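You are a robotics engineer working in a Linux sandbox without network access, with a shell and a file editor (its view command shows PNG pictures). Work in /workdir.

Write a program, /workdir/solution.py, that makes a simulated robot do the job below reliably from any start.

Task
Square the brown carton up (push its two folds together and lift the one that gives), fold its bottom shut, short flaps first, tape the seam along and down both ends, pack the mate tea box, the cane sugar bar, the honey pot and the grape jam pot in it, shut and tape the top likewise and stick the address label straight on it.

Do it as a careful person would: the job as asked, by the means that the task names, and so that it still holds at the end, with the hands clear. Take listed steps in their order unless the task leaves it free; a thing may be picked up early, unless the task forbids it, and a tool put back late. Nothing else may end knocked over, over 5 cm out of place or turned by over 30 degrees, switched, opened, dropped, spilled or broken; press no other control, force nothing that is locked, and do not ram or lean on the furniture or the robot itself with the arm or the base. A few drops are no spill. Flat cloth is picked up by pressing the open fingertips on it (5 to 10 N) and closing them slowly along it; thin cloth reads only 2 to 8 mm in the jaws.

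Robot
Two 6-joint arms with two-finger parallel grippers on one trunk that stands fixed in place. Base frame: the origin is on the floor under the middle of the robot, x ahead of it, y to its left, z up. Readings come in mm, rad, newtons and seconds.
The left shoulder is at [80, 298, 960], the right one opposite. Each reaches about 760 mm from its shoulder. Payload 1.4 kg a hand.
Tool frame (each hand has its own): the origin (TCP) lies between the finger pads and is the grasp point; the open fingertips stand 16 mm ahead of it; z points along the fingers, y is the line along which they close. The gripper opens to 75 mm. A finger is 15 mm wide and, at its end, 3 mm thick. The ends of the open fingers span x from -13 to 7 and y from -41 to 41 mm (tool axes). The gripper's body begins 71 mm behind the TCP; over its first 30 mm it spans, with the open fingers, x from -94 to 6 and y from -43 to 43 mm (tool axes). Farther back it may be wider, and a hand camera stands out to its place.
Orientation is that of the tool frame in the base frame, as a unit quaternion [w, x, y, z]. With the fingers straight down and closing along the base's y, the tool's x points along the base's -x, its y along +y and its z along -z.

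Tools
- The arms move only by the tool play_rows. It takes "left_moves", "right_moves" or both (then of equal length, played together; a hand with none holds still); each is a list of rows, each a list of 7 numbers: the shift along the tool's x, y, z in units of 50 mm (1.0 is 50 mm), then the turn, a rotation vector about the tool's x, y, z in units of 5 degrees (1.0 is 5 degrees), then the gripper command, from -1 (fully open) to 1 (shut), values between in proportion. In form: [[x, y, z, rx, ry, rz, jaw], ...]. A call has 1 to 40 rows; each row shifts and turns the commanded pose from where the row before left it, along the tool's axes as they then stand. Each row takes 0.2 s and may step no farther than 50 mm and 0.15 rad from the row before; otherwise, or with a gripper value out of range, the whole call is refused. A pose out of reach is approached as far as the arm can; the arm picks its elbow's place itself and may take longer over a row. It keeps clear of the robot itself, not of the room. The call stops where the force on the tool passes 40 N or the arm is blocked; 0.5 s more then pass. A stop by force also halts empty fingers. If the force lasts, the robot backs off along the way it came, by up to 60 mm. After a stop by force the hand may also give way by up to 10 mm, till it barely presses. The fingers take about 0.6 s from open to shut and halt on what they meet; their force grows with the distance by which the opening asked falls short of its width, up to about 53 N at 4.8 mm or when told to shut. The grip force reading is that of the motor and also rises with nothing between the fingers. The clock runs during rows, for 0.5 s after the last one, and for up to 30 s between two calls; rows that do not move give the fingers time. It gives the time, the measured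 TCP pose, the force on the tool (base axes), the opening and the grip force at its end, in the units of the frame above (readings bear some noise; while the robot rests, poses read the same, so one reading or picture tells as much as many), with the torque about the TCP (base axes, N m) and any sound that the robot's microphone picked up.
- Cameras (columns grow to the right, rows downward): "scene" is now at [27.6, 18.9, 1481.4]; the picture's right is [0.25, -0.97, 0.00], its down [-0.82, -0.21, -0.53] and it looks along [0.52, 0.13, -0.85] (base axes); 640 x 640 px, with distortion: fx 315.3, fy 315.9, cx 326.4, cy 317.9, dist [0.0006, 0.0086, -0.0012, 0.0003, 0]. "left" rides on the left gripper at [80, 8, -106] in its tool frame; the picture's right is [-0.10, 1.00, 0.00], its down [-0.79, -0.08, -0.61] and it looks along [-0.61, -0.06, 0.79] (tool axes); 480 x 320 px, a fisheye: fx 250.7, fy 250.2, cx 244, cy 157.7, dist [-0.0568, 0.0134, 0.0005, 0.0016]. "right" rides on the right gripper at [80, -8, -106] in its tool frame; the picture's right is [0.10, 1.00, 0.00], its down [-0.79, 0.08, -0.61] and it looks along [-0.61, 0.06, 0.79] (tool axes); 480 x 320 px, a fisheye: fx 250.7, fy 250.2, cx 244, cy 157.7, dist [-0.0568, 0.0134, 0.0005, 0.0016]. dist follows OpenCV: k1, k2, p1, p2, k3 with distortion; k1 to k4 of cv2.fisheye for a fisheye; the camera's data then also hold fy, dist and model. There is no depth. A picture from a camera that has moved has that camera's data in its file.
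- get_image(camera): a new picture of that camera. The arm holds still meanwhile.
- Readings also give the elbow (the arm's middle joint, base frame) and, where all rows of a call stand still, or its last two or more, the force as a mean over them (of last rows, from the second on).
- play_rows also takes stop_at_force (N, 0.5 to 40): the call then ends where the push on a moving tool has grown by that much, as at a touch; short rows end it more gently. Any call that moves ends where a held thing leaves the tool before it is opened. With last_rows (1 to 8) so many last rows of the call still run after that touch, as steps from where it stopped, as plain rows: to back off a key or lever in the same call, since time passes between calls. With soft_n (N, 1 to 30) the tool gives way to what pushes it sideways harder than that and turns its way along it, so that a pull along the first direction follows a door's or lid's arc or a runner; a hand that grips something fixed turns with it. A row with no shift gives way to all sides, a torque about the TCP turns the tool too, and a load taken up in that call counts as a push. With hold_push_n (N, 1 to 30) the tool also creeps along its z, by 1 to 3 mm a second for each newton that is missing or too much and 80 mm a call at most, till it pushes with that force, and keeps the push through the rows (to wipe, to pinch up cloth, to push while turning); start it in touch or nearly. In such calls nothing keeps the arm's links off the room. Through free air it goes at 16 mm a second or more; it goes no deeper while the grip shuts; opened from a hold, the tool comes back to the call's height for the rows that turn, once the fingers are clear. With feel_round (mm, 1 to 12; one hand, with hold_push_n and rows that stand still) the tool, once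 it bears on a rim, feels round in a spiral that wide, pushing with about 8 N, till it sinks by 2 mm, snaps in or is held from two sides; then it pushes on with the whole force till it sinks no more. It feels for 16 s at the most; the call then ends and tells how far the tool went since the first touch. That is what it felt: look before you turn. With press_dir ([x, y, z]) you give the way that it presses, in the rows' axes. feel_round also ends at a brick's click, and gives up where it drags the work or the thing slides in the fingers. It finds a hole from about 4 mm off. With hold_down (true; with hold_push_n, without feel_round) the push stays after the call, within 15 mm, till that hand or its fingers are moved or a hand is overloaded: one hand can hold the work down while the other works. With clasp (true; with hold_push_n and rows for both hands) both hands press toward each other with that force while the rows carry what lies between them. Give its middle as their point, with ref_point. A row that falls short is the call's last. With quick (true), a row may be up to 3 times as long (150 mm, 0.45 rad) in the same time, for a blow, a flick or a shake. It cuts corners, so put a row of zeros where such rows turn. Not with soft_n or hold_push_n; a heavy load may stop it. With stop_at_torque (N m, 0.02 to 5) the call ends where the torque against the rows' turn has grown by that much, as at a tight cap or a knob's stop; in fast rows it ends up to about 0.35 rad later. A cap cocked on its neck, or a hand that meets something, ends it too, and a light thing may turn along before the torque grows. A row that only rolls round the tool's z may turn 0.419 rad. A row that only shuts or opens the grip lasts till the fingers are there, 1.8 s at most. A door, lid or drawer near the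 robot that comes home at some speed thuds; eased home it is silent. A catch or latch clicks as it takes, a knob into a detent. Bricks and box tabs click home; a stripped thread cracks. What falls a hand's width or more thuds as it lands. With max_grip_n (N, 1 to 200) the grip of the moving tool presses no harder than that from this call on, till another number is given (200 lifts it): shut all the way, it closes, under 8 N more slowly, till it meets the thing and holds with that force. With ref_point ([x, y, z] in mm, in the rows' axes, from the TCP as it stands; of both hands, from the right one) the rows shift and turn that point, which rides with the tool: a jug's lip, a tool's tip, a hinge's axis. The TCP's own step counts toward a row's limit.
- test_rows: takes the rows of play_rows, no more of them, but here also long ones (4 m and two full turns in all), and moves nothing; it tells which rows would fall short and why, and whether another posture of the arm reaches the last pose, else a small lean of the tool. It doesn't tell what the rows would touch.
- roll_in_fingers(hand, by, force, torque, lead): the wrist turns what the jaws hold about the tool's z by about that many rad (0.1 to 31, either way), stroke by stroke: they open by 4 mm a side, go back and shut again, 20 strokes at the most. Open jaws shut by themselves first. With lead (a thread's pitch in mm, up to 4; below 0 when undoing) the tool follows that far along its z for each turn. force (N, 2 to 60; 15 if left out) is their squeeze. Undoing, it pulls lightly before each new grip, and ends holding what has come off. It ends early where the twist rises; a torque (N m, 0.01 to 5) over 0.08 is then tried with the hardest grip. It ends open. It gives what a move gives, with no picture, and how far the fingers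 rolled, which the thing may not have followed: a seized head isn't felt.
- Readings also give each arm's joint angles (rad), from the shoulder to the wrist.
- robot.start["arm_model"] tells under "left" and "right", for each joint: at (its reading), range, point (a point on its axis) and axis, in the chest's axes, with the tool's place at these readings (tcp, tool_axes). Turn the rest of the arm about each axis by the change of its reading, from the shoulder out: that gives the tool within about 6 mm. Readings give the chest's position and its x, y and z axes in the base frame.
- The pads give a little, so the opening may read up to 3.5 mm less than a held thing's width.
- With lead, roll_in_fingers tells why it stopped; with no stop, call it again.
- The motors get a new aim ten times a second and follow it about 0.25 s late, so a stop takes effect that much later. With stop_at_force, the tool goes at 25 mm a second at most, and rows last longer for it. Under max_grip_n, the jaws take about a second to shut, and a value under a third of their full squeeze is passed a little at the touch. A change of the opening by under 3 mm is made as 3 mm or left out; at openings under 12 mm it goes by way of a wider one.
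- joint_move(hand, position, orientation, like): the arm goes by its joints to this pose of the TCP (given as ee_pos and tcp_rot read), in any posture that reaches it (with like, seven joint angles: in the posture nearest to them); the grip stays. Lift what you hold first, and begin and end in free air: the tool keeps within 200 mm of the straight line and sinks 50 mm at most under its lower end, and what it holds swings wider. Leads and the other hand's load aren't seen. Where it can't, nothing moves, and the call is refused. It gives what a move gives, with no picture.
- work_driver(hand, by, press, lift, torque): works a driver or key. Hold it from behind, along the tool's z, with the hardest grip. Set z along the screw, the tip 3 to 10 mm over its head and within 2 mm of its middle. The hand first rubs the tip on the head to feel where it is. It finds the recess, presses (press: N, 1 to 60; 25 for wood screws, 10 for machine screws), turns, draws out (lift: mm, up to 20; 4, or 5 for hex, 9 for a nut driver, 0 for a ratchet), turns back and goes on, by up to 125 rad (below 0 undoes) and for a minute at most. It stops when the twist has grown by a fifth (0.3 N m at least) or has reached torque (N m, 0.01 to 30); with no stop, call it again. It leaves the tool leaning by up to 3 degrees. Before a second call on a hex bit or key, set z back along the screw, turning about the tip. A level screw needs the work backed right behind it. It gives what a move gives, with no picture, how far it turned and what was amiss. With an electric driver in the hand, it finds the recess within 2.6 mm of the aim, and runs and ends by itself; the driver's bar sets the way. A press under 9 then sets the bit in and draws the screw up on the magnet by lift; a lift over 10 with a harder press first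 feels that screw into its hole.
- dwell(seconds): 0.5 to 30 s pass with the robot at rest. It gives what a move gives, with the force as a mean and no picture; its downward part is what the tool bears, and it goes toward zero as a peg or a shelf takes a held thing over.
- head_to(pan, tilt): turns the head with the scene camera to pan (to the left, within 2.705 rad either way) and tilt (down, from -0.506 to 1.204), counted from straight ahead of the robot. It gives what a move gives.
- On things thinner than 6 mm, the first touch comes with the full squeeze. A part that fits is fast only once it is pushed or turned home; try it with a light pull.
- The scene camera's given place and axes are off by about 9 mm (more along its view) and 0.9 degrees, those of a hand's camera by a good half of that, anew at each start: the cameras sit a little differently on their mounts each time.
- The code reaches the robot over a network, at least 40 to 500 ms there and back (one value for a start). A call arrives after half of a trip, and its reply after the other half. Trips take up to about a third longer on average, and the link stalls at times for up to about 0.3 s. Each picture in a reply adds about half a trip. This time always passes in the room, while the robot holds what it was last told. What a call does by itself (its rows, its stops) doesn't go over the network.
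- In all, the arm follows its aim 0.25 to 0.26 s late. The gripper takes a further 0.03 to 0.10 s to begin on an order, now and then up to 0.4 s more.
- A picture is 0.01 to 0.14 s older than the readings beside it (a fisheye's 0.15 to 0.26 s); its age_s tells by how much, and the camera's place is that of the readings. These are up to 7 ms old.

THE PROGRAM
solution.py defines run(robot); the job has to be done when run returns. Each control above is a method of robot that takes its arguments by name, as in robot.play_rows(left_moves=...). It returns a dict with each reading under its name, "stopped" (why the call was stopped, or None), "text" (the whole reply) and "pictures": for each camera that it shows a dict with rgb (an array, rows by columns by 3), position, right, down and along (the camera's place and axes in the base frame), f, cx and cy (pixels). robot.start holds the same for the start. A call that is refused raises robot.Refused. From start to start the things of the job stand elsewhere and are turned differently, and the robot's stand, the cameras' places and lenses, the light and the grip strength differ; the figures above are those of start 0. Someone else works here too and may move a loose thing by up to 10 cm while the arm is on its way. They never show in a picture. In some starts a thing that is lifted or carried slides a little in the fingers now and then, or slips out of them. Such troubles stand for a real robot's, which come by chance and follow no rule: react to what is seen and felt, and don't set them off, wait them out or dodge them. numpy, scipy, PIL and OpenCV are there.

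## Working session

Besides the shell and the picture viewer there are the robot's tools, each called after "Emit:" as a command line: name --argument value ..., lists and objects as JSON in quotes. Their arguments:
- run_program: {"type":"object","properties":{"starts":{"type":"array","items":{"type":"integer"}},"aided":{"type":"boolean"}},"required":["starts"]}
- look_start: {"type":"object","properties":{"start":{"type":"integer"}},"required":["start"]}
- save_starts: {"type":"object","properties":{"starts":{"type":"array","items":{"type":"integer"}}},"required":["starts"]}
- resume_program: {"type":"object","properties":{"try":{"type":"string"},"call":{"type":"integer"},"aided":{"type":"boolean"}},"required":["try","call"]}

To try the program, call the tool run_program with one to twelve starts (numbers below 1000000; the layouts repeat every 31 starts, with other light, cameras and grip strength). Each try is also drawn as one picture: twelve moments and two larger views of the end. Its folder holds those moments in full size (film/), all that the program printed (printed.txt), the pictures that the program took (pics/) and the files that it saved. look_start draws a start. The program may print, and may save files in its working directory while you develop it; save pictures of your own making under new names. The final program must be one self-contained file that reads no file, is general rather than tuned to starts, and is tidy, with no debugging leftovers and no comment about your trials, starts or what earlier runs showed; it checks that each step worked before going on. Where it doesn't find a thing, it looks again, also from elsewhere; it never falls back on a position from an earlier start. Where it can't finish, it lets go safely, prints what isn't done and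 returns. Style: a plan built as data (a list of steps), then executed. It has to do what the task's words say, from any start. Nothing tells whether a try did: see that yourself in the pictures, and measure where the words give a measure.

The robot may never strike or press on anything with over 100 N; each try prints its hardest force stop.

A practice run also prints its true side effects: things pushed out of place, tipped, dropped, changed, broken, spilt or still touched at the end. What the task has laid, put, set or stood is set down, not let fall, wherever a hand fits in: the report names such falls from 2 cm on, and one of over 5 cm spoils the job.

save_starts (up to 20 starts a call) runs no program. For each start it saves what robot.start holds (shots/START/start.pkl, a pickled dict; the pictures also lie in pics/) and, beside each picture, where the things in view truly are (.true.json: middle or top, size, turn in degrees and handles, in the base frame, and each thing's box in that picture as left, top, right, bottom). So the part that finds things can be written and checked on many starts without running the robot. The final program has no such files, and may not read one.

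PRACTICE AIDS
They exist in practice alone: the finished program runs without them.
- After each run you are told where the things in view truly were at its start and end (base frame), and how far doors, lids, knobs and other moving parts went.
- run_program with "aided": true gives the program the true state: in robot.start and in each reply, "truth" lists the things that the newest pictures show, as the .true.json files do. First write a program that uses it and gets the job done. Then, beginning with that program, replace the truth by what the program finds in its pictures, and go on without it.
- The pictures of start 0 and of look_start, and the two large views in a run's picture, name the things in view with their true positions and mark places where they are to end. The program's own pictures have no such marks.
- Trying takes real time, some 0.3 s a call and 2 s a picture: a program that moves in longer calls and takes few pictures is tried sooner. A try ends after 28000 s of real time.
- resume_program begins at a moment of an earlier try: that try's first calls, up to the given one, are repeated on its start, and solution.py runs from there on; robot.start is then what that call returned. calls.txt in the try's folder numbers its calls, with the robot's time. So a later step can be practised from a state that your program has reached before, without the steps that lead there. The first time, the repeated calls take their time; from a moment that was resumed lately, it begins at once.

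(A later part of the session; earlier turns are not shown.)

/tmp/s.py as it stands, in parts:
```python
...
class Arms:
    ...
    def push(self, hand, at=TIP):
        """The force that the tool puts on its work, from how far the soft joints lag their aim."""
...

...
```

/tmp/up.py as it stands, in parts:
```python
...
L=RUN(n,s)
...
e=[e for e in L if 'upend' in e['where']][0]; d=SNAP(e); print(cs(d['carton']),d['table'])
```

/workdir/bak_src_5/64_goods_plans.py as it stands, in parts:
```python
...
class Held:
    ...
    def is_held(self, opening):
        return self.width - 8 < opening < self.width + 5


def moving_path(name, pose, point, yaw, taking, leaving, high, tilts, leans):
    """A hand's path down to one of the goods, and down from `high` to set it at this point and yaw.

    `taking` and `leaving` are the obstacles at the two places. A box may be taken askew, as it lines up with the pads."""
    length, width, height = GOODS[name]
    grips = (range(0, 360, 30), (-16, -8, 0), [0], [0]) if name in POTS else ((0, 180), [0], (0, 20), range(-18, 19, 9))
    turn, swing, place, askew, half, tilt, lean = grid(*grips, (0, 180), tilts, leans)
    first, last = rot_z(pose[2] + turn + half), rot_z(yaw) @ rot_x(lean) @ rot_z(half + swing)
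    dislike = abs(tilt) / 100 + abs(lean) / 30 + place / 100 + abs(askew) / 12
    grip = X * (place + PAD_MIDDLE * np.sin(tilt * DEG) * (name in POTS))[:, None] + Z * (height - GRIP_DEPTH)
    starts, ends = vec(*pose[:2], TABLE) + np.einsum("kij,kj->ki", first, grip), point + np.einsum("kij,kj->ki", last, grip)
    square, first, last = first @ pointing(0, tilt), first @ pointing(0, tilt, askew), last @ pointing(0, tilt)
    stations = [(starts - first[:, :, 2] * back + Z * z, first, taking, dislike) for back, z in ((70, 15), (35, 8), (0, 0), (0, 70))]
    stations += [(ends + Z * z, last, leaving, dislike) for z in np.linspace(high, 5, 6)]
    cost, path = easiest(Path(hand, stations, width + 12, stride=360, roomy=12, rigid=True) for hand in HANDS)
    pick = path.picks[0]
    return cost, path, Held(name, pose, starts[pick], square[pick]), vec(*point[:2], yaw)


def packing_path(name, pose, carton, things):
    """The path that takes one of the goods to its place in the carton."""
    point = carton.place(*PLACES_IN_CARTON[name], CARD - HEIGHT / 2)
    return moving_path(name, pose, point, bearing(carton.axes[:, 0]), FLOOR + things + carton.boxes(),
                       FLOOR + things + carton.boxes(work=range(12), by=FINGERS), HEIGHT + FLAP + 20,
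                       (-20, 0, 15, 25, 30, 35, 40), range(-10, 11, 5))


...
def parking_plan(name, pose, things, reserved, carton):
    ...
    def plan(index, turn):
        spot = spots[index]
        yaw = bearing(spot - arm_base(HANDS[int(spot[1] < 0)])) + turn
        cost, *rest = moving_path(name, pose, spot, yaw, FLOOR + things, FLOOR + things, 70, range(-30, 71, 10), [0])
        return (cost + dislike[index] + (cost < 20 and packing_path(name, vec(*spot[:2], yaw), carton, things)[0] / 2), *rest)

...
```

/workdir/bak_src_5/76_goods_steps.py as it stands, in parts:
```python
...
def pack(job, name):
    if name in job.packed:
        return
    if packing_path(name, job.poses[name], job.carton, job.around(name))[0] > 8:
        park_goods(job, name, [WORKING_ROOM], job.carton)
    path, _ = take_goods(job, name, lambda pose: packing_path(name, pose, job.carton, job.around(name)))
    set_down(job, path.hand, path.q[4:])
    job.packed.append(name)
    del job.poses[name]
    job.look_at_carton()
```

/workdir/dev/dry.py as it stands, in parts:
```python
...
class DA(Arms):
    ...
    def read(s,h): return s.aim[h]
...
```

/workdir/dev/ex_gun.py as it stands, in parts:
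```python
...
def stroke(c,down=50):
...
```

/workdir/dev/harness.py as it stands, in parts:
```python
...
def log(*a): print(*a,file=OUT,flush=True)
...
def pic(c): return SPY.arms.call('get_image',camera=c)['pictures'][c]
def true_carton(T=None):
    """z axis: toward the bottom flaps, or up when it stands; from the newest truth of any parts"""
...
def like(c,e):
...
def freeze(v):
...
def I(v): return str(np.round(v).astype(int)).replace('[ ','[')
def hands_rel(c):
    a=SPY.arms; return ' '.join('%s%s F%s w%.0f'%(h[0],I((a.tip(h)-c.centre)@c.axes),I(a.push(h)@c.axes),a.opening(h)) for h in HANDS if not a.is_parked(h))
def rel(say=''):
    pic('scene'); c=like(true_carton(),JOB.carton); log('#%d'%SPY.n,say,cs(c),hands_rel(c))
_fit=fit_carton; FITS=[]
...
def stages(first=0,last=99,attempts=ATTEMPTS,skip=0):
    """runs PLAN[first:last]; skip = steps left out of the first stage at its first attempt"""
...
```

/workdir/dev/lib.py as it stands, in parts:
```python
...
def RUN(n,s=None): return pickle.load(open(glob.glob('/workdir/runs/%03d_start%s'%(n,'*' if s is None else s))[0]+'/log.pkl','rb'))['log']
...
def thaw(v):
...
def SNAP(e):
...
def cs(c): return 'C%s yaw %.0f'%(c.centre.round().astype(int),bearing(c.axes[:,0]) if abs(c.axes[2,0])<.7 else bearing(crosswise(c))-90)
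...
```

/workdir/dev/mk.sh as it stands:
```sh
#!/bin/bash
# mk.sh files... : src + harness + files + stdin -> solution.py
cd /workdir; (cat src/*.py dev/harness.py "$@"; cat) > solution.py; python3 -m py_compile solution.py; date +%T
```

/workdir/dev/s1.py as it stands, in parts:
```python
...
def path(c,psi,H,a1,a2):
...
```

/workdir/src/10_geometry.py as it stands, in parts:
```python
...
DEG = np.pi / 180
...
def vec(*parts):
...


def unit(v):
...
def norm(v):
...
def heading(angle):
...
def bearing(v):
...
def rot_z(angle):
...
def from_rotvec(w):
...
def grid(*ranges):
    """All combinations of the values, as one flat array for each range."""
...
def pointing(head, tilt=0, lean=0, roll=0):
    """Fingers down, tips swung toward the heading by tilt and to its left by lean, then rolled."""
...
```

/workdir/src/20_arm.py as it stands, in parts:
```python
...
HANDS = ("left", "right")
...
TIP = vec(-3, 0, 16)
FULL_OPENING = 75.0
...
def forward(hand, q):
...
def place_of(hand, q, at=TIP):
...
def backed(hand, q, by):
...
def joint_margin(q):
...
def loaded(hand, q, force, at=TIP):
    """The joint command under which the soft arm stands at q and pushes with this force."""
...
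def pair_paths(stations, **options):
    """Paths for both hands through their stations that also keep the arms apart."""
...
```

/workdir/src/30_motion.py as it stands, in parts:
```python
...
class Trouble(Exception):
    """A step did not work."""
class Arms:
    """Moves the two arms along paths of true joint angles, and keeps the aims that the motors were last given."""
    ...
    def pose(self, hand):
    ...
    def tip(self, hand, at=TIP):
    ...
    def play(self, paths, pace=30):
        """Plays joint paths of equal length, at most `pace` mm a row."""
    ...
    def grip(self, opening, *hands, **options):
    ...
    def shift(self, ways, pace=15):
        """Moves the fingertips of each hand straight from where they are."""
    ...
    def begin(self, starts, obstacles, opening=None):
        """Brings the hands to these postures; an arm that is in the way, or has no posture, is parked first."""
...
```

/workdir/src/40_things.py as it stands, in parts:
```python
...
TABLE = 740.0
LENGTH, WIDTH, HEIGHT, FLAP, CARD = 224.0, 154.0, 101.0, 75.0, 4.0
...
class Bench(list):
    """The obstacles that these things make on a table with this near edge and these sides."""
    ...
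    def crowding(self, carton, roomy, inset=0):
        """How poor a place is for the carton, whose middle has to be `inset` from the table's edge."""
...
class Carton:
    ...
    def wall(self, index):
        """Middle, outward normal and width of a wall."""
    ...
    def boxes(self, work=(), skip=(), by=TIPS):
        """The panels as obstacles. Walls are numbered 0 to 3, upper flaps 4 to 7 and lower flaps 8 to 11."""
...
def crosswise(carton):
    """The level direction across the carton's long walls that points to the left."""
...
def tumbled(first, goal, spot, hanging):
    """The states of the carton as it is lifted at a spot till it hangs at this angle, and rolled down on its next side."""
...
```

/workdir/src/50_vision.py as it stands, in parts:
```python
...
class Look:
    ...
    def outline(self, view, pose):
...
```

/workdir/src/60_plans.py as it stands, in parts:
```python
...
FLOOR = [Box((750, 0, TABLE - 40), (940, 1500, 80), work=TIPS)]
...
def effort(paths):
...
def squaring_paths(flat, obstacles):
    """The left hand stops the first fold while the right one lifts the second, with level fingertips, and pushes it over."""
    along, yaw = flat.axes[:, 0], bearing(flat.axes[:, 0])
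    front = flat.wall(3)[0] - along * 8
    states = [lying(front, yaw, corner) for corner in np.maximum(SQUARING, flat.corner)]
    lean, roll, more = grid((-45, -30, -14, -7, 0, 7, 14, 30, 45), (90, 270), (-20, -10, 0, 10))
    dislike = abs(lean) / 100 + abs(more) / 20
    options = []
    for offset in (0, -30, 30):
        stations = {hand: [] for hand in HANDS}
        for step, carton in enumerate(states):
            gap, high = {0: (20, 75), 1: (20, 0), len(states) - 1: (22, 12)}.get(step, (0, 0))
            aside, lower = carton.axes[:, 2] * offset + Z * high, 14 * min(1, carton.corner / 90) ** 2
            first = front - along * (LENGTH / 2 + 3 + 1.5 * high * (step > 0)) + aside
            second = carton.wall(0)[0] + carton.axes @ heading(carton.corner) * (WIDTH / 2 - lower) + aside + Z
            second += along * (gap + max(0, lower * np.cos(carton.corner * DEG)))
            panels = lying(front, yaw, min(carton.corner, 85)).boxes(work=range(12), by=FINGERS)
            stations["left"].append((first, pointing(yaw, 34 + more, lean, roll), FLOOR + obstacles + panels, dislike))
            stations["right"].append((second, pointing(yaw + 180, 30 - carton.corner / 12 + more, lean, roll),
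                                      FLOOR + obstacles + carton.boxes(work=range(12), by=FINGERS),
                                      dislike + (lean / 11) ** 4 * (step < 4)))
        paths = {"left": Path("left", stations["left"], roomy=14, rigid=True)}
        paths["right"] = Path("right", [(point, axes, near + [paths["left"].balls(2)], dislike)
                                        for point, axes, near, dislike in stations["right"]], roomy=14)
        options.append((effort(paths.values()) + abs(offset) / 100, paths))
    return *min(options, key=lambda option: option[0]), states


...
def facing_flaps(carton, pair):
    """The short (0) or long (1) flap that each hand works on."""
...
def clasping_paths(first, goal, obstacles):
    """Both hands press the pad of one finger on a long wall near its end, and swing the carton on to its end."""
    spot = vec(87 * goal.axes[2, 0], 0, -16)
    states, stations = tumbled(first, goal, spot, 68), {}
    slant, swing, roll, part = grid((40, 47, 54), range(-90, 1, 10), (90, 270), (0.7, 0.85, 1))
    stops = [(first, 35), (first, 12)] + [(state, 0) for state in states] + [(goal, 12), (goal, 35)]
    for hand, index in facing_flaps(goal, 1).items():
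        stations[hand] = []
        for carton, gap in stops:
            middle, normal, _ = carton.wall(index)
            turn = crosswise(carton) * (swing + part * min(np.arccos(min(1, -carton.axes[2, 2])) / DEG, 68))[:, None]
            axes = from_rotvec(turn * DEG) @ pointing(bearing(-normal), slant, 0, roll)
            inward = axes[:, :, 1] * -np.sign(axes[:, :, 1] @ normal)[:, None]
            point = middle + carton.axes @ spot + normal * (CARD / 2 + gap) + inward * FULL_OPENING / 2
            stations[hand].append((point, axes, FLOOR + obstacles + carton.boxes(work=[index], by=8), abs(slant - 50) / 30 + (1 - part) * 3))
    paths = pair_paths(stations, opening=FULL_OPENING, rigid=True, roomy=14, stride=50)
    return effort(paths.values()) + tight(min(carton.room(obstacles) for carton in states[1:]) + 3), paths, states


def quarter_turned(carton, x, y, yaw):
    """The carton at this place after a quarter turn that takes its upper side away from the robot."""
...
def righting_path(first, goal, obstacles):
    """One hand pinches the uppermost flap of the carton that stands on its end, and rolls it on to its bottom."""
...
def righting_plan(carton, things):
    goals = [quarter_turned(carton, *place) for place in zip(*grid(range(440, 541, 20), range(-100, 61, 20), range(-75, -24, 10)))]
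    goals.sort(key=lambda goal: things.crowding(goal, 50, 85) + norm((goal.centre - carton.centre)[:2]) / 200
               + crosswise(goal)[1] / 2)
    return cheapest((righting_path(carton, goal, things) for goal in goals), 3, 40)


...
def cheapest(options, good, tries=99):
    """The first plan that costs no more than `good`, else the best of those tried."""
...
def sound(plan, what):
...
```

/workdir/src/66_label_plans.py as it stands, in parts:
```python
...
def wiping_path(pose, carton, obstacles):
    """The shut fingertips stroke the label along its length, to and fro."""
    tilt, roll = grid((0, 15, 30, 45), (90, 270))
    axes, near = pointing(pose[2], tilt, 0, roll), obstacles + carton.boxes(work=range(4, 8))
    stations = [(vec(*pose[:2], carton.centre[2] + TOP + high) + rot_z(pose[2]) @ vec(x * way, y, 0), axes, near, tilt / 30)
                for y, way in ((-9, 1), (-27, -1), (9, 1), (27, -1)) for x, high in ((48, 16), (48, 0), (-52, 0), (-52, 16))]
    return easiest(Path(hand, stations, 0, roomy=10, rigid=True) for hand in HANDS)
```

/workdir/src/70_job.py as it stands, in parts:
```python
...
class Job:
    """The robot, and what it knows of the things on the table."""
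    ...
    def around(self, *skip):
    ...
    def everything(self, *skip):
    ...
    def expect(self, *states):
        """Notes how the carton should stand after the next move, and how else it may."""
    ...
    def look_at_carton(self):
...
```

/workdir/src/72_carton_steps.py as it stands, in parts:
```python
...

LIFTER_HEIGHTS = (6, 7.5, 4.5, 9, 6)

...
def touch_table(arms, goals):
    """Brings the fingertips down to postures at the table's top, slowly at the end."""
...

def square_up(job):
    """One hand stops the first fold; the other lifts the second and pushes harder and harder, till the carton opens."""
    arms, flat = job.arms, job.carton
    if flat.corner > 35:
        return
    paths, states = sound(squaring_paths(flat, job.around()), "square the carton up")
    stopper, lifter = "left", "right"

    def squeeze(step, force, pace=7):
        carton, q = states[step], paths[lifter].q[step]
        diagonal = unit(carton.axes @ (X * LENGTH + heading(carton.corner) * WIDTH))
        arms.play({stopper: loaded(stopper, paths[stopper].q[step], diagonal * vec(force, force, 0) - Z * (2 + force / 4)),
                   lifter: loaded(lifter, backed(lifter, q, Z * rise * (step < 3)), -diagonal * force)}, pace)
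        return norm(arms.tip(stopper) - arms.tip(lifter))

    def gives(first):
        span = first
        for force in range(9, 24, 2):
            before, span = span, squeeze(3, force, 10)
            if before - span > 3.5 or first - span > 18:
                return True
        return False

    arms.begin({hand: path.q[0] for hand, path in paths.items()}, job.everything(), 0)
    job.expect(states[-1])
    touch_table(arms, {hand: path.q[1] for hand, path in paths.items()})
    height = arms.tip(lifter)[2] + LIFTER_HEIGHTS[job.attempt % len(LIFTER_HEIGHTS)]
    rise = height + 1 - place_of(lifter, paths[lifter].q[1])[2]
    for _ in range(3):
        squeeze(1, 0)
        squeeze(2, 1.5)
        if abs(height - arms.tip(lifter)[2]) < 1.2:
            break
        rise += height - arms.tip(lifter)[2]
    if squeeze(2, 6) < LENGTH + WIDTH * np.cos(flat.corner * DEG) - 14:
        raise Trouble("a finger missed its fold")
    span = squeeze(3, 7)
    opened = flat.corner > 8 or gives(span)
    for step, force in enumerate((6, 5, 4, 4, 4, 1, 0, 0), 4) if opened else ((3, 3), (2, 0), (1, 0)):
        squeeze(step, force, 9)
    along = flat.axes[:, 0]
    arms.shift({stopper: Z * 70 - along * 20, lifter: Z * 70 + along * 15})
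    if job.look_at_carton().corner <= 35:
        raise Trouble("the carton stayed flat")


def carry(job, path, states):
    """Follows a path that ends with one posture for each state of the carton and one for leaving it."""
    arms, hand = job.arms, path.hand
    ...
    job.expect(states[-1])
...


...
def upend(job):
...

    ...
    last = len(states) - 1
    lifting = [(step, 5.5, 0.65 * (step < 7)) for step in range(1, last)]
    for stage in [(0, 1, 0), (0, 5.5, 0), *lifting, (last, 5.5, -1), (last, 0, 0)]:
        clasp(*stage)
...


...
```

```bash
cd /workdir; cat > /tmp/cl.py <<'EOF'
import sys; sys.path.insert(0,'/workdir/dev')
from lib import *
from multiprocessing import Pool
def cp(first, goal, obstacles, sp, hang, slants):
    spot = vec(sp[0] * goal.axes[2, 0], 0, sp[1])
    states, stations = tumbled(first, goal, spot, hang), {}
    slant, swing, roll, part = grid(slants, range(-90, 1, 10), (90, 270), (0.55, 0.7, 0.85, 1))
    stops = [(first, 35), (first, 12)] + [(state, 0) for state in states] + [(goal, 12), (goal, 35)]
    for hand, index in facing_flaps(goal, 1).items():
        stations[hand] = []
        for carton, gap in stops:
            middle, normal, _ = carton.wall(index)
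            turn = crosswise(carton) * (swing + part * np.arccos(min(1, -carton.axes[2, 2])) / DEG)[:, None]
            axes = from_rotvec(turn * DEG) @ pointing(bearing(-normal), slant, 0, roll)
            inward = axes[:, :, 1] * -np.sign(axes[:, :, 1] @ normal)[:, None]
            point = middle + carton.axes @ spot + normal * (CARD / 2 + gap) + inward * FULL_OPENING / 2
            stations[hand].append((point, axes, FLOOR + obstacles + carton.boxes(work=[index], by=8), abs(slant - 35) / 30 + (1 - part) * 1))
    paths = pair_paths(stations, opening=FULL_OPENING, rigid=True, roomy=14, stride=50)
    o='%.1f'%effort(paths.values())
    for h,p in paths.items():
        k=p.picks[0]; o+=' %s s%d w%d p%.2f m%d st%.1f'%(h[0],slant[k],swing[k],part[k],joint_margin(p.q).min(),p.strain)
    return o
L=RUN(105,12); e=[e for e in L if 'upend' in e['where']][0]; d=SNAP(e)
j=Job(None,None); vars(j).update(d); things=Bench(j.poses,*j.table); c=j.carton
def f(a):
    sp,hang,gx,gy=a
    return a,cp(c,quarter_turned(c,gx,-20,gy),things,sp,hang,(26,33,40,47,54))
if __name__=='__main__':
    print(cs(c),j.table)
    with Pool(2) as p:
        for o in p.imap(f,[(sp,h,gx,gy) for sp,h in (((87,-16),76),((87,-30),68),((75,-30),65),((65,-30),62),((55,-28),60)) for gx,gy in ((470,-25),(510,-25),(470,-12))]): print(*o)
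EOF
OMP_NUM_THREADS=1 python3 /tmp/cl.py; python3 /tmp/up.py 105 10 | cut -c1-190 | head -30;  python3 /tmp/up.py 105 12 | cut -c1-190 | head -30
```

```text
C[446 -31 868] yaw -22 [np.float64(302.0), np.float64(-636.0), np.float64(664.0)]
((87, -16), 76, 470, -25) 3.9 l s33 w-80 p0.55 m11 st1.7 r s47 w-40 p1.00 m3 st0.5
((87, -16), 76, 510, -25) 114.2 l s47 w-90 p0.55 m-9 st86.9 r s47 w-40 p0.85 m11 st0.1
((87, -16), 76, 470, -12) 2.1 l s40 w-80 p0.55 m12 st0.3 r s47 w-40 p0.70 m5 st0.2
((87, -30), 68, 470, -25) 33.3 l s26 w-80 p0.55 m15 st24.9 r s40 w-40 p0.85 m4 st0.5
((87, -30), 68, 510, -25) 97.9 l s40 w-90 p0.55 m-8 st73.7 r s40 w-40 p0.70 m12 st0.7
((87, -30), 68, 470, -12) 2.6 l s40 w-80 p0.55 m17 st0.4 r s40 w-40 p0.55 m15 st0.4
((75, -30), 65, 470, -25) 6.6 l s54 w-90 p0.55 m0 st3.1 r s47 w-40 p1.00 m1 st0.8
((75, -30), 65, 510, -25) 92.7 l s40 w-90 p0.55 m-6 st70.0 r s47 w-40 p0.85 m9 st0.6
((75, -30), 65, 470, -12) 3.9 l s47 w-70 p0.55 m21 st1.1 r s47 w-40 p0.70 m4 st0.6
((65, -30), 62, 470, -25) 36.8 l s54 w-90 p0.55 m0 st25.6 r s47 w-40 p1.00 m3 st0.5
((65, -30), 62, 510, -25) 106.1 l s40 w-90 p0.55 m-4 st68.5 r s54 w-40 p1.00 m8 st0.2
((65, -30), 62, 470, -12) 5.3 l s54 w-70 p0.55 m20 st1.9 r s54 w-40 p0.70 m14 st0.5
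((55, -28), 60, 470, -25) 45.6 l s54 w-90 p0.55 m1 st26.3 r s47 w-40 p1.00 m5 st0.2
((55, -28), 60, 510, -25) 54.2 l s40 w-90 p0.55 m-3 st27.4 r s54 w-40 p1.00 m10 st0.1
((55, -28), 60, 470, -12) 43.3 l s54 w-70 p0.55 m20 st25.4 r s54 w-30 p0.70 m1 st2.5
#244 play | l pad[435 115 887] lag[-2 -2 -3] F[1 -2 -1] z[2 -10 -1] | r pad[524 -597 810] lag[2 -4 6] F[-1 0 2] z[1 1 -10] 
#245 play | l pad[435 115 887] lag[-2 -2 -3] F[1 -2 -1] z[2 -10 -1] | r pad[336 -91 885] lag[1 -3 -1] F[0 0 1] z[7 6 -5] 
#246 play | l pad[425 94 886] lag[-2 -1 -2] F[1 -2 -1] z[2 -10 -1] | r pad[343 -72 882] lag[3 -1 2] F[2 1 -1] z[7 6 -5] 
#247 play | l pad[423 92 882] lag[-2 -1 -1] F[1 -2 0] z[2 -10 -1] | r pad[346 -71 885] lag[3 -2 0] F[2 2 -2] z[7 6 -5] 
#248 play | l pad[417 80 885] lag[-3 -1 -2] F[1 -2 0] z[2 -10 -1] | r pad[349 -58 887] lag[3 0 1] F[3 2 -2] z[7 6 -4] 
#249 play | l pad[415 79 885] lag[-19 -12 -2] F[-1 -5 -1] z[2 -10 -1] | r pad[350 -56 889] lag[8 16 22] F[4 6 -2] z[7 6 -4] 
#250 play | l pad[416 78 924] lag[-18 -15 6] F[-1 -6 0] z[2 -10 -2] | r pad[357 -61 930] lag[8 14 23] F[1 3 2] z[6 7 -5] 
#251 play | l pad[417 74 960] lag[-18 -15 7] F[-1 -5 0] z[2 -9 -3] | r pad[361 -66 962] lag[8 12 16] F[1 3 1] z[4 7 -5] 
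#252 play | l pad[417 72 987] lag[-16 -15 5] F[-1 -5 -1] z[1 -9 -4] | r pad[366 -72 983] lag[7 10 14] F[1 3 1] z[3 8 -6] 
#253 play | l pad[416 68 999] lag[-15 -15 5] F[-1 -5 -1] z[1 -9 -5] | r pad[370 -76 996] lag[6 9 10] F[1 3 1] z[2 8 -6] 
#254 play | l pad[416 66 999] lag[-14 -16 7] F[-1 -5 -1] z[0 -9 -5] | r pad[376 -81 1000] lag[4 8 8] F[1 3 1] z[0 8 -6] 
#255 play | l pad[414 63 993] lag[-11 -16 6] F[-1 -5 -1] z[0 -8 -6] | r pad[379 -85 997] lag[4 8 4] F[1 4 0] z[-1 9 -5] 
#256 play | l pad[413 63 982] lag[-10 -16 4] F[-1 -6 -2] z[-1 -8 -6] | r pad[382 -85 986] lag[3 8 1] F[1 4 0] z[-1 9 -5] 
#257 play | l pad[456 53 965] lag[-11 -17 5] F[-1 -5 -1] z[-1 -8 -6] | r pad[423 -95 968] lag[4 10 4] F[1 4 0] z[-1 9 -5] 
#258 play | l pad[497 43 956] lag[-14 -16 -14] F[-1 -6 -5] z[0 -8 -5] | r pad[465 -104 939] lag[2 11 4] F[1 4 0] z[-1 8 -5] 
#259 play | l pad[499 45 957] lag[-3 3 -19] F[0 -1 -4] z[0 -8 -5] | r pad[465 -106 939] lag[2 -1 2] F[0 -1 1] z[-1 8 -5] 
#260 play | l pad[502 76 959] lag[1 6 -16] F[0 0 -3] z[0 -8 -5] | r pad[456 -138 941] lag[0 -3 4] F[0 -1 1] z[-1 8 -5] 
C[464 -26 868] yaw -24 [np.float64(298.0), np.float64(-680.0), np.float64(624.0)]
#294 play | l pad[410 107 885] lag[-1 0 -2] F[0 0 1] z[2 -10 -1] | r pad[529 -601 808] lag[-2 0 7] F[-1 0 2] z[1 1 -10] 
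#295 play | l pad[410 107 886] lag[-1 0 -2] F[0 0 1] z[2 -10 -1] | r pad[326 -105 881] lag[-4 1 3] F[-8 -7 10] z[7 5 -5] 
#296 play | l pad[400 86 884] lag[0 -1 0] F[1 -1 0] z[2 -10 -1] | r pad[332 -84 877] lag[-1 2 6] F[-8 -6 10] z[7 5 -5] 
#297 play | l pad[400 86 884] lag[0 -1 0] F[1 -1 0] z[2 -10 -1] | r pad[333 -82 883] lag[-3 0 6] F[-11 -9 12] z[7 5 -5] 
#298 play | l pad[393 72 886] lag[-2 -1 -2] F[1 -1 0] z[2 -10 -1] | r pad[339 -70 881] lag[-2 3 7] F[-8 -6 9] z[7 5 -5] 
#299 play | l pad[391 71 886] lag[-18 -12 -3] F[-1 -5 -1] z[2 -10 -1] | r pad[339 -68 882] lag[4 22 29] F[-6 -2 9] z[7 5 -5] 
#300 play | l pad[393 69 925] lag[-17 -14 5] F[-2 -4 0] z[2 -10 -2] | r pad[345 -73 920] lag[5 21 33] F[-2 0 7] z[6 6 -6] 
#301 play | l pad[395 66 960] lag[-17 -14 7] F[-2 -4 0] z[2 -9 -3] | r pad[347 -77 958] lag[6 18 25] F[0 3 3] z[4 6 -6] 
#302 play | l pad[395 64 987] lag[-15 -16 6] F[-2 -5 0] z[2 -9 -4] | r pad[351 -81 981] lag[4 15 21] F[1 3 3] z[3 7 -7] 
#303 play | l pad[395 62 996] lag[-14 -16 8] F[-1 -5 0] z[1 -9 -5] | r pad[355 -84 996] lag[2 13 15] F[1 4 2] z[1 7 -7] 
#304 play | l pad[396 59 998] lag[-12 -17 9] F[-1 -5 1] z[0 -8 -5] | r pad[360 -88 998] lag[0 12 14] F[1 4 2] z[0 8 -7] 
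#305 play | l pad[396 57 993] lag[-11 -17 9] F[-1 -5 0] z[-1 -8 -6] | r pad[364 -91 993] lag[0 11 13] F[1 4 1] z[-2 8 -6] 
#306 play | l pad[395 57 981] lag[-9 -16 7] F[-1 -5 0] z[-1 -8 -6] | r pad[365 -91 983] lag[-1 10 9] F[1 4 1] z[-2 8 -6] 
#307 play | l pad[436 47 965] lag[-9 -18 8] F[-1 -5 0] z[-1 -8 -6] | r pad[406 -100 966] lag[0 13 12] F[1 4 1] z[-2 8 -6] 
#308 play | l pad[475 38 940] lag[-9 -18 4] F[0 -5 0] z[-1 -8 -6] | r pad[443 -109 947] lag[2 13 3] F[2 5 0] z[-2 8 -6] 
#309 play | l pad[479 40 937] lag[0 2 3] F[0 1 1] z[-1 -8 -6] | r pad[445 -113 943] lag[-2 1 3] F[1 1 0] z[-2 8 -6] 
#310 play | l pad[487 75 945] lag[-2 1 -2] F[1 -1 1] z[0 -8 -6] | r pad[441 -145 938] lag[-4 -1 6] F[1 -1 1] z[-2 8 -6] 
C[446 -31 868] yaw -22 [np.float64(302.0), np.float64(-636.0), np.float64(664.0)]
```

```bash
cd /workdir; python3 - <<'EOF'
def sub(p,a,b,n=1):
    s=open(p).read(); assert s.count(a)>=1,(p,a); open(p,'w').write(s.replace(a,b) if n==0 else s.replace(a,b,n))
P='src/72_carton_steps.py'
sub(P,"LIFTER_HEIGHTS = (6, 7.5, 4.5, 9, 6)","FOLD_HEIGHTS, FINGER_END = (7, 8, 6.2, 7.5, 6.6), 3\nCLASP_FORCE = 7")
s=open(P).read(); a=s.index("def square_up"); b=s.index("def carry(")
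s=s[:a]+'''def square_up(job):
    """One hand stops the first fold; the other lifts the second and pushes harder and harder, till the carton opens.

    That fold gives only to a push on its crease. So the lifting hand sets one finger on the table, and is opened
    just so far that the other one stands at that height."""
    arms, flat = job.arms, job.carton
    if flat.corner > 35:
        return
    paths, states = sound(squaring_paths(flat, job.around()), "square the carton up")
    stopper, lifter = "left", "right"
    slope = abs(forward(lifter, paths[lifter].q[2])[1][2, 1])
    opening = FOLD_HEIGHTS[job.attempt % len(FOLD_HEIGHTS)] / slope - 2 * FINGER_END

    def squeeze(step, force, pace=7):
        carton, q = states[step], paths[lifter].q[step]
        diagonal = unit(carton.axes @ (X * LENGTH + heading(carton.corner) * WIDTH))
        if step < 3:
            q = loaded(lifter, backed(lifter, q, Z * (level - place_of(lifter, q)[2])), -Z * 1.5)
        arms.play({stopper: loaded(stopper, paths[stopper].q[step], diagonal * vec(force, force, 0) - Z * (2 + force / 4)),
                   lifter: loaded(lifter, q, -diagonal * force)}, pace)
        return norm(arms.tip(stopper) - arms.tip(lifter)) - opening / 2

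    def gives(first):
        span = first
        for force in range(9, 24, 2):
            before, span = span, squeeze(3, force, 10)
            if before - span > 3.5 or first - span > 18:
                return True
        return False

    arms.begin({hand: path.q[0] for hand, path in paths.items()}, job.everything(), 0)
    arms.grip(opening, lifter)
    job.expect(states[-1])
    touch_table(arms, {hand: path.q[1] for hand, path in paths.items()})
    level = arms.tip(lifter)[2]
    squeeze(2, 3)
    if squeeze(2, 7) < LENGTH + WIDTH * np.cos(flat.corner * DEG) - 16:
        raise Trouble("a finger missed its fold")
    span = squeeze(3, 7)
    opened = flat.corner > 8 or gives(span)
    for step, force in enumerate((6, 5, 4, 4, 4, 1, 0, 0), 4) if opened else ((3, 3), (2, 0), (1, 0)):
        squeeze(step, force, 9)
    along = flat.axes[:, 0]
    arms.shift({stopper: Z * 70 - along * 20, lifter: Z * 70 + along * 15})
    if job.look_at_carton().corner <= 35:
        raise Trouble("the carton stayed flat")


'''+s[b:]
s=s.replace("(step, 5.5, 0.65","(step, CLASP_FORCE, 0.65").replace("(0, 5.5, 0), *lifting, (last, 5.5, -1)","(0, CLASP_FORCE, 0), *lifting, (last, CLASP_FORCE, -1)")
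open(P,'w').write(s)
P='src/60_plans.py'
sub(P,"dislike + (lean / 11) ** 4 * (step < 4)))","dislike + ((lean / 11) ** 4 + 9 * (more < -10)) * (step < 4)))")
sub(P,"spot = vec(87 * goal.axes[2, 0], 0, -16)\n    states, stations = tumbled(first, goal, spot, 68), {}\n    slant, swing, roll, part = grid((40, 47, 54), range(-90, 1, 10), (90, 270), (0.7, 0.85, 1))",
 "spot = vec(87 * goal.axes[2, 0], 0, -22)\n    states, stations = tumbled(first, goal, spot, 72), {}\n    slant, swing, roll, part = grid((33, 40, 47, 54), range(-90, 1, 10), (90, 270), (0.55, 0.7, 0.85, 1))")
sub(P,"part * min(np.arccos(min(1, -carton.axes[2, 2])) / DEG, 68))","part * np.arccos(min(1, -carton.axes[2, 2])) / DEG)")
sub(P,"abs(slant - 50) / 30 + (1 - part) * 3))","abs(slant - 35) / 30 + 1 - part))")
sub(P,'''    goals = [quarter_turned(carton, *place) for place in zip(*grid(range(440, 541, 20), range(-100, 61, 20), range(-75, -24, 10)))]
    goals.sort(key=lambda goal: things.crowding(goal, 50, 85) + norm((goal.centre - carton.centre)[:2]) / 200
               + crosswise(goal)[1] / 2)
    return cheapest((righting_path(carton, goal, things) for goal in goals), 3, 40)''','''    def plan(side):
        places = grid(range(440, 541, 20), range(-100, 61, 20), np.arange(25, 76, 10) * side)
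        goals = sorted((quarter_turned(carton, *place) for place in zip(*places)), key=lambda goal: (
            things.crowding(goal, 50, 85) + norm((goal.centre - carton.centre)[:2]) / 200 + crosswise(goal)[1] / 2))
        return cheapest((righting_path(carton, goal, things) for goal in goals), 3, 40)

    return cheapest(map(plan, (-1, 1)), 15)''')
P='src/64_goods_plans.py'
sub(P,"high, tilts, leans):","high, tilts, leans, skews):")
sub(P,'''the obstacles at the two places. A box may be taken askew, as it lines up with the pads."""''','''the obstacles at the two places. A box may be taken askew by one of the skews."""''')
sub(P,"(0, 20), range(-18, 19, 9))","(0, 20), skews)")
sub(P,"(-20, 0, 15, 25, 30, 35, 40), range(-10, 11, 5))","(-20, 0, 15, 25, 30, 35, 40), range(-10, 11, 5), (-7, 0, 7))")
sub(P,"range(-30, 71, 10), [0])","range(-30, 71, 10), [0],\n                                  range(-18, 19, 9))")
sub(P,"self.width + 5","self.width + 9")
sub('src/76_goods_steps.py',"job.around(name))[0] > 8:","job.around(name))[0] > 8 or job.attempt == 2:")
P='src/66_label_plans.py'
sub(P,'"""The shut fingertips stroke the label along its length, to and fro."""','"""The shut fingertips are drawn along the label, stroke beside stroke."""')
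sub(P,"vec(x * way, y, 0), axes, near, tilt / 30)\n                for y, way in ((-9, 1), (-27, -1), (9, 1), (27, -1)) for x","vec(x, y, 0), axes, near, abs(tilt - 25) / 30)\n                for y in (-9, 9, -27, 27) for x")
sub(P,"grid((0, 15, 30, 45), (90, 270))\n    axes, near = pointing(pose[2]","grid((10, 25, 40), (90, 270))\n    axes, near = pointing(pose[2]")
EOF
cat dev/dry.py | head -80; sed -n 1,200p src/74_tape_steps.py | grep -n "def " 
```

```text
import lib
from lib import *
import sys,traceback,os
from multiprocessing import Pool
from top import topview,sheet
G=vars(lib); OUT=[]; W={'w':2.5}
G['loaded']=lambda hand,q,*a,**k:q+1e-4
_sound=sound
def snd(plan,what): OUT.append('%s:%.0f'%(''.join(w[:4] for w in what.split() if w!='the')[:9],plan[0])); return _sound(plan,what)
G['sound']=snd
class DA(Arms):
    def __init__(s):
        s.aim={h:parked(h) for h in HANDS}; s.asked=dict.fromkeys(HANDS,75); s.load=dict.fromkeys(HANDS); s.adrift=dict.fromkeys(HANDS,False); s.reply={'stopped':None}; s.n=0; s.heard=''
    def call(s,*a,**k): s.n+=1; return s.reply
    def read(s,h): return s.aim[h]
    def opening(s,h): return s.asked[h] or W['w']
    def travel(s,hand,goal,obs,opening=None,pace=45,trailing=None):
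        ex=s.extra(hand) if trailing is None else trailing
        q0=s.joints(hand); o=obs+[s.balls(OTHER[hand])]; w=max(s.opening(hand),s.asked[hand] if opening is None else opening)
        r=np.vstack([q0,route(hand,q0,goal,w,o,ex)]); g=clearance(hand,np.linspace(r[:-1],r[1:],12).reshape(-1,6),w,o,ex); e=clearance(hand,r[[0,-1]],w,o,ex)
        if g.min()<min(3,e.min()-3) or e.min()<-3: OUT.append('ROUTE(%s %s %.0f %.0f %.0f)'%(CUR[0],hand[0],e[0],g.min(),e[1]))
        if opening is not None: s.asked[hand]=opening
        s.play({hand:r[1:]},pace)
class DE:
    def carton(s,g): return g[0]
CUR=['']
Job.locate=lambda s,n:(s.park(),s.poses[n])[1]
Job.confirm=lambda *a:None
GunGrip.is_held=Held.is_held=lambda *a:True
def sq(job):
    paths,states=snd(squaring_paths(job.carton,job.around()),'square'); job.arms.begin({h:p.q[0] for h,p in paths.items()},job.everything(),0); job.carton=states[-1]
G["tape_shows"]=lambda *a:True
DE.look=lambda *a:None
G['sight_gun']=lambda job,q:job.arms.travel('right',q,job.everything())
G['find_label_on_carton']=lambda job:(setattr(job,'label_on',vec(*job.carton.place(0,LABEL_ASIDE)[:2],bearing(job.carton.axes[:,0]))),job.label_on)[1]
_to=Roller.to
def to(s,x,z,pitch,push=vec(0,0,0)):
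    s.arms.heard='snap' if x<-END and pitch>44 and z<10 else 'rip'; _to(s,x,z,pitch,push)
Roller.to=to
def f(i):
    OUT.clear(); j=Job(DA(),DE()); j.carton,j.poses=layout(i); j.table=table(i); t=time.time(); cs=[j.carton]; P=None
    try:
        for what,steps in PLAN[1:STOP]:
            for st in steps:
                n=CUR[0]=getattr(st,'__name__','pack'); (sq if n=='square_up' else st)(j)
                if n=='clear_away': P=dict(j.poses)
                if n in('shift_flat','true_up','set_on_bottom'): cs.append(j.carton)
    except Trouble as e: pickle.dump((j.poses,vars(j.carton),j.table),open(f'/tmp/fail_{i}.pkl','wb')); OUT.append('FAIL '+n+' '+str(e))
    except Exception: OUT.append(traceback.format_exc()[-600:])
    o=[x for x in OUT if VERB or not (x.split(':')[-1].isdigit() and int(x.split(':')[-1])<6)]
    return '%2d n%d t%.0f '%(i,j.arms.n,time.time()-t)+' '.join(o),topview(P or j.poses,cs,j.table[0],title=str(i))
STOP=int(os.environ.get('STOP',99)); VERB=os.environ.get('V')
if __name__=='__main__':
    ims=[]
    with Pool(2) as p:
        for o,im in p.imap(f,[int(a) for a in sys.argv[1:]] or range(31)): print(o,flush=True); ims.append(im)
    sheet(ims,5)
5:def take_gun(job, grip):
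19:def lay_gun(job, pose):
31:def move_gun(job, goal):
33:    def is_there():
44:def turn_gun(job):
51:def put_gun_aside(job):
56:def put_gun_back(job):
60:def turn_for_taping(job):
66:def ready_gun(job):
72:def pressing(carton, q, down, along=0.0, aside=0.0):
79:def hold_shut(job):
110:    def __init__(self, arms, carton):
115:    def to(self, x, z, pitch, push=vec(0, 0, 0)):
131:    def along_top(self, x, pitch):
137:def sight_gun(job, posture):
148:def tape_seam(job):
```

```bash
cd /workdir/dev; time OMP_NUM_THREADS=1 V=1 python3 dry.py 2 28 2>&1 | cut -c1-900
```

```text
 2 n439 t33 turntapeg:1 taketapeg:0 movetea:2 movetea:2 movetea:2 movehone:1 movehone:1 movehone:1 movejam:1 movejam:1 movejam:1 squa:3 stancartu:2 foldflap:1 truecartu:3 foldshorf:4 foldlongf:1 tapecart:4 slidcart:1 taketapeg:0 tapeseam:4 tapeseam:4 turncarto:2 setcarton:1 movetea:1 movetea:1 movetea:1 movetea:2 movetea:2 movetea:2 movesuga:2 movesuga:2 movesuga:2 movehone:1 movehone:1 movehone:1 movejam:2 movejam:2 movejam:2 foldshorf:2 foldlongf:1 tapecart:4 slidcart:1 taketapeg:0 tapeseam:4 tapeseam:4 taketapeg:0 sticlabeo:6 ROUTE(stick_label l -4 -4 49) smoolabed:0
28 n434 t35 turntapeg:1 taketapeg:0 movetea:2 movetea:2 movetea:2 movehone:1 movehone:1 movehone:1 movejam:4 movejam:4 movejam:4 squa:1 stancartu:1 foldflap:1 truecartu:5 foldshorf:4 foldlongf:1 tapecart:5 slidcart:1 taketapeg:0 tapeseam:5 tapeseam:5 turncarto:2 setcarton:1 slidcart:0 movetea:2 movetea:2 movetea:2 movesuga:2 movesuga:2 movesuga:2 movehone:1 movehone:1 movehone:1 movejam:2 movejam:2 movejam:2 foldshorf:2 foldlongf:1 tapecart:4 slidcart:1 taketapeg:0 tapeseam:4 tapeseam:4 taketapeg:0 sticlabeo:4 smoolabed:1
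real	0m36.173s
user	1m6.856s
sys	0m1.260s
```

```bash
cd /workdir; cat > dev/_w.py <<'EOF'
_play=Arms.play
def _p(self,paths,pace=30):
    _play(self,paths,pace)
    names=[f.name for f in traceback.extract_stack()[-4:]]
    if 'clasp' in names and SPY.T:
        pic('scene'); c=like(true_carton(),JOB.carton) if not hasattr(JOB,'_c') else like(true_carton(),thaw(JOB._c)); JOB._c=freeze(c); o=''
        for h in HANDS:
            p,R=self.pose(h); pad=max((TIP+Y*37.5*s for s in (1,-1)),key=lambda a:abs((p+R@a-c.centre)@c.axes[:,1]))
            o+=' %s%s z%d M%s'%(h[0],I((p+R@pad-c.centre)@c.axes),(p+R@pad)[2],I(np.array(self.reply[h+'_ft_force'])))
        log('#%d clasp'%SPY.n,I(c.centre),'ang %.0f'%(np.arccos(-c.axes[2,2])/DEG),'y',I(c.axes[:,1]*57.3),'low %.0f'%(c.outline()[:,2].min()-742),o)
    if 'squeeze' in names or ('touch_table' in names and 'square_up' in names):
        c=JOB.carton; R=rot_z(bearing(c.axes[:,0])); o=c.wall(3)[0]*vec(1,1,0)+Z*TABLE; A=self.pose('right')[1]
        log('#%d sq'%SPY.n,*[((self.tip(h)-o)@R).round(1) for h in HANDS],'F',I(self.push('right')@R),'w%.1f'%self.opening('right'),'sl %.2f ln %.2f'%(abs(A[2,1]),A[2,0]))
Arms.play=_p
EOF
dev/mk.sh dev/_w.py <<'EOF'
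def main(a):
    global CLASP_FORCE
    CLASP_FORCE=(6,7,8)[int(abs(a.reply['left_ee_pos'][1])*10)%3]; log('CLASP',CLASP_FORCE)
    stages(attempts=5)
EOF
```

```text
19:07:20
```

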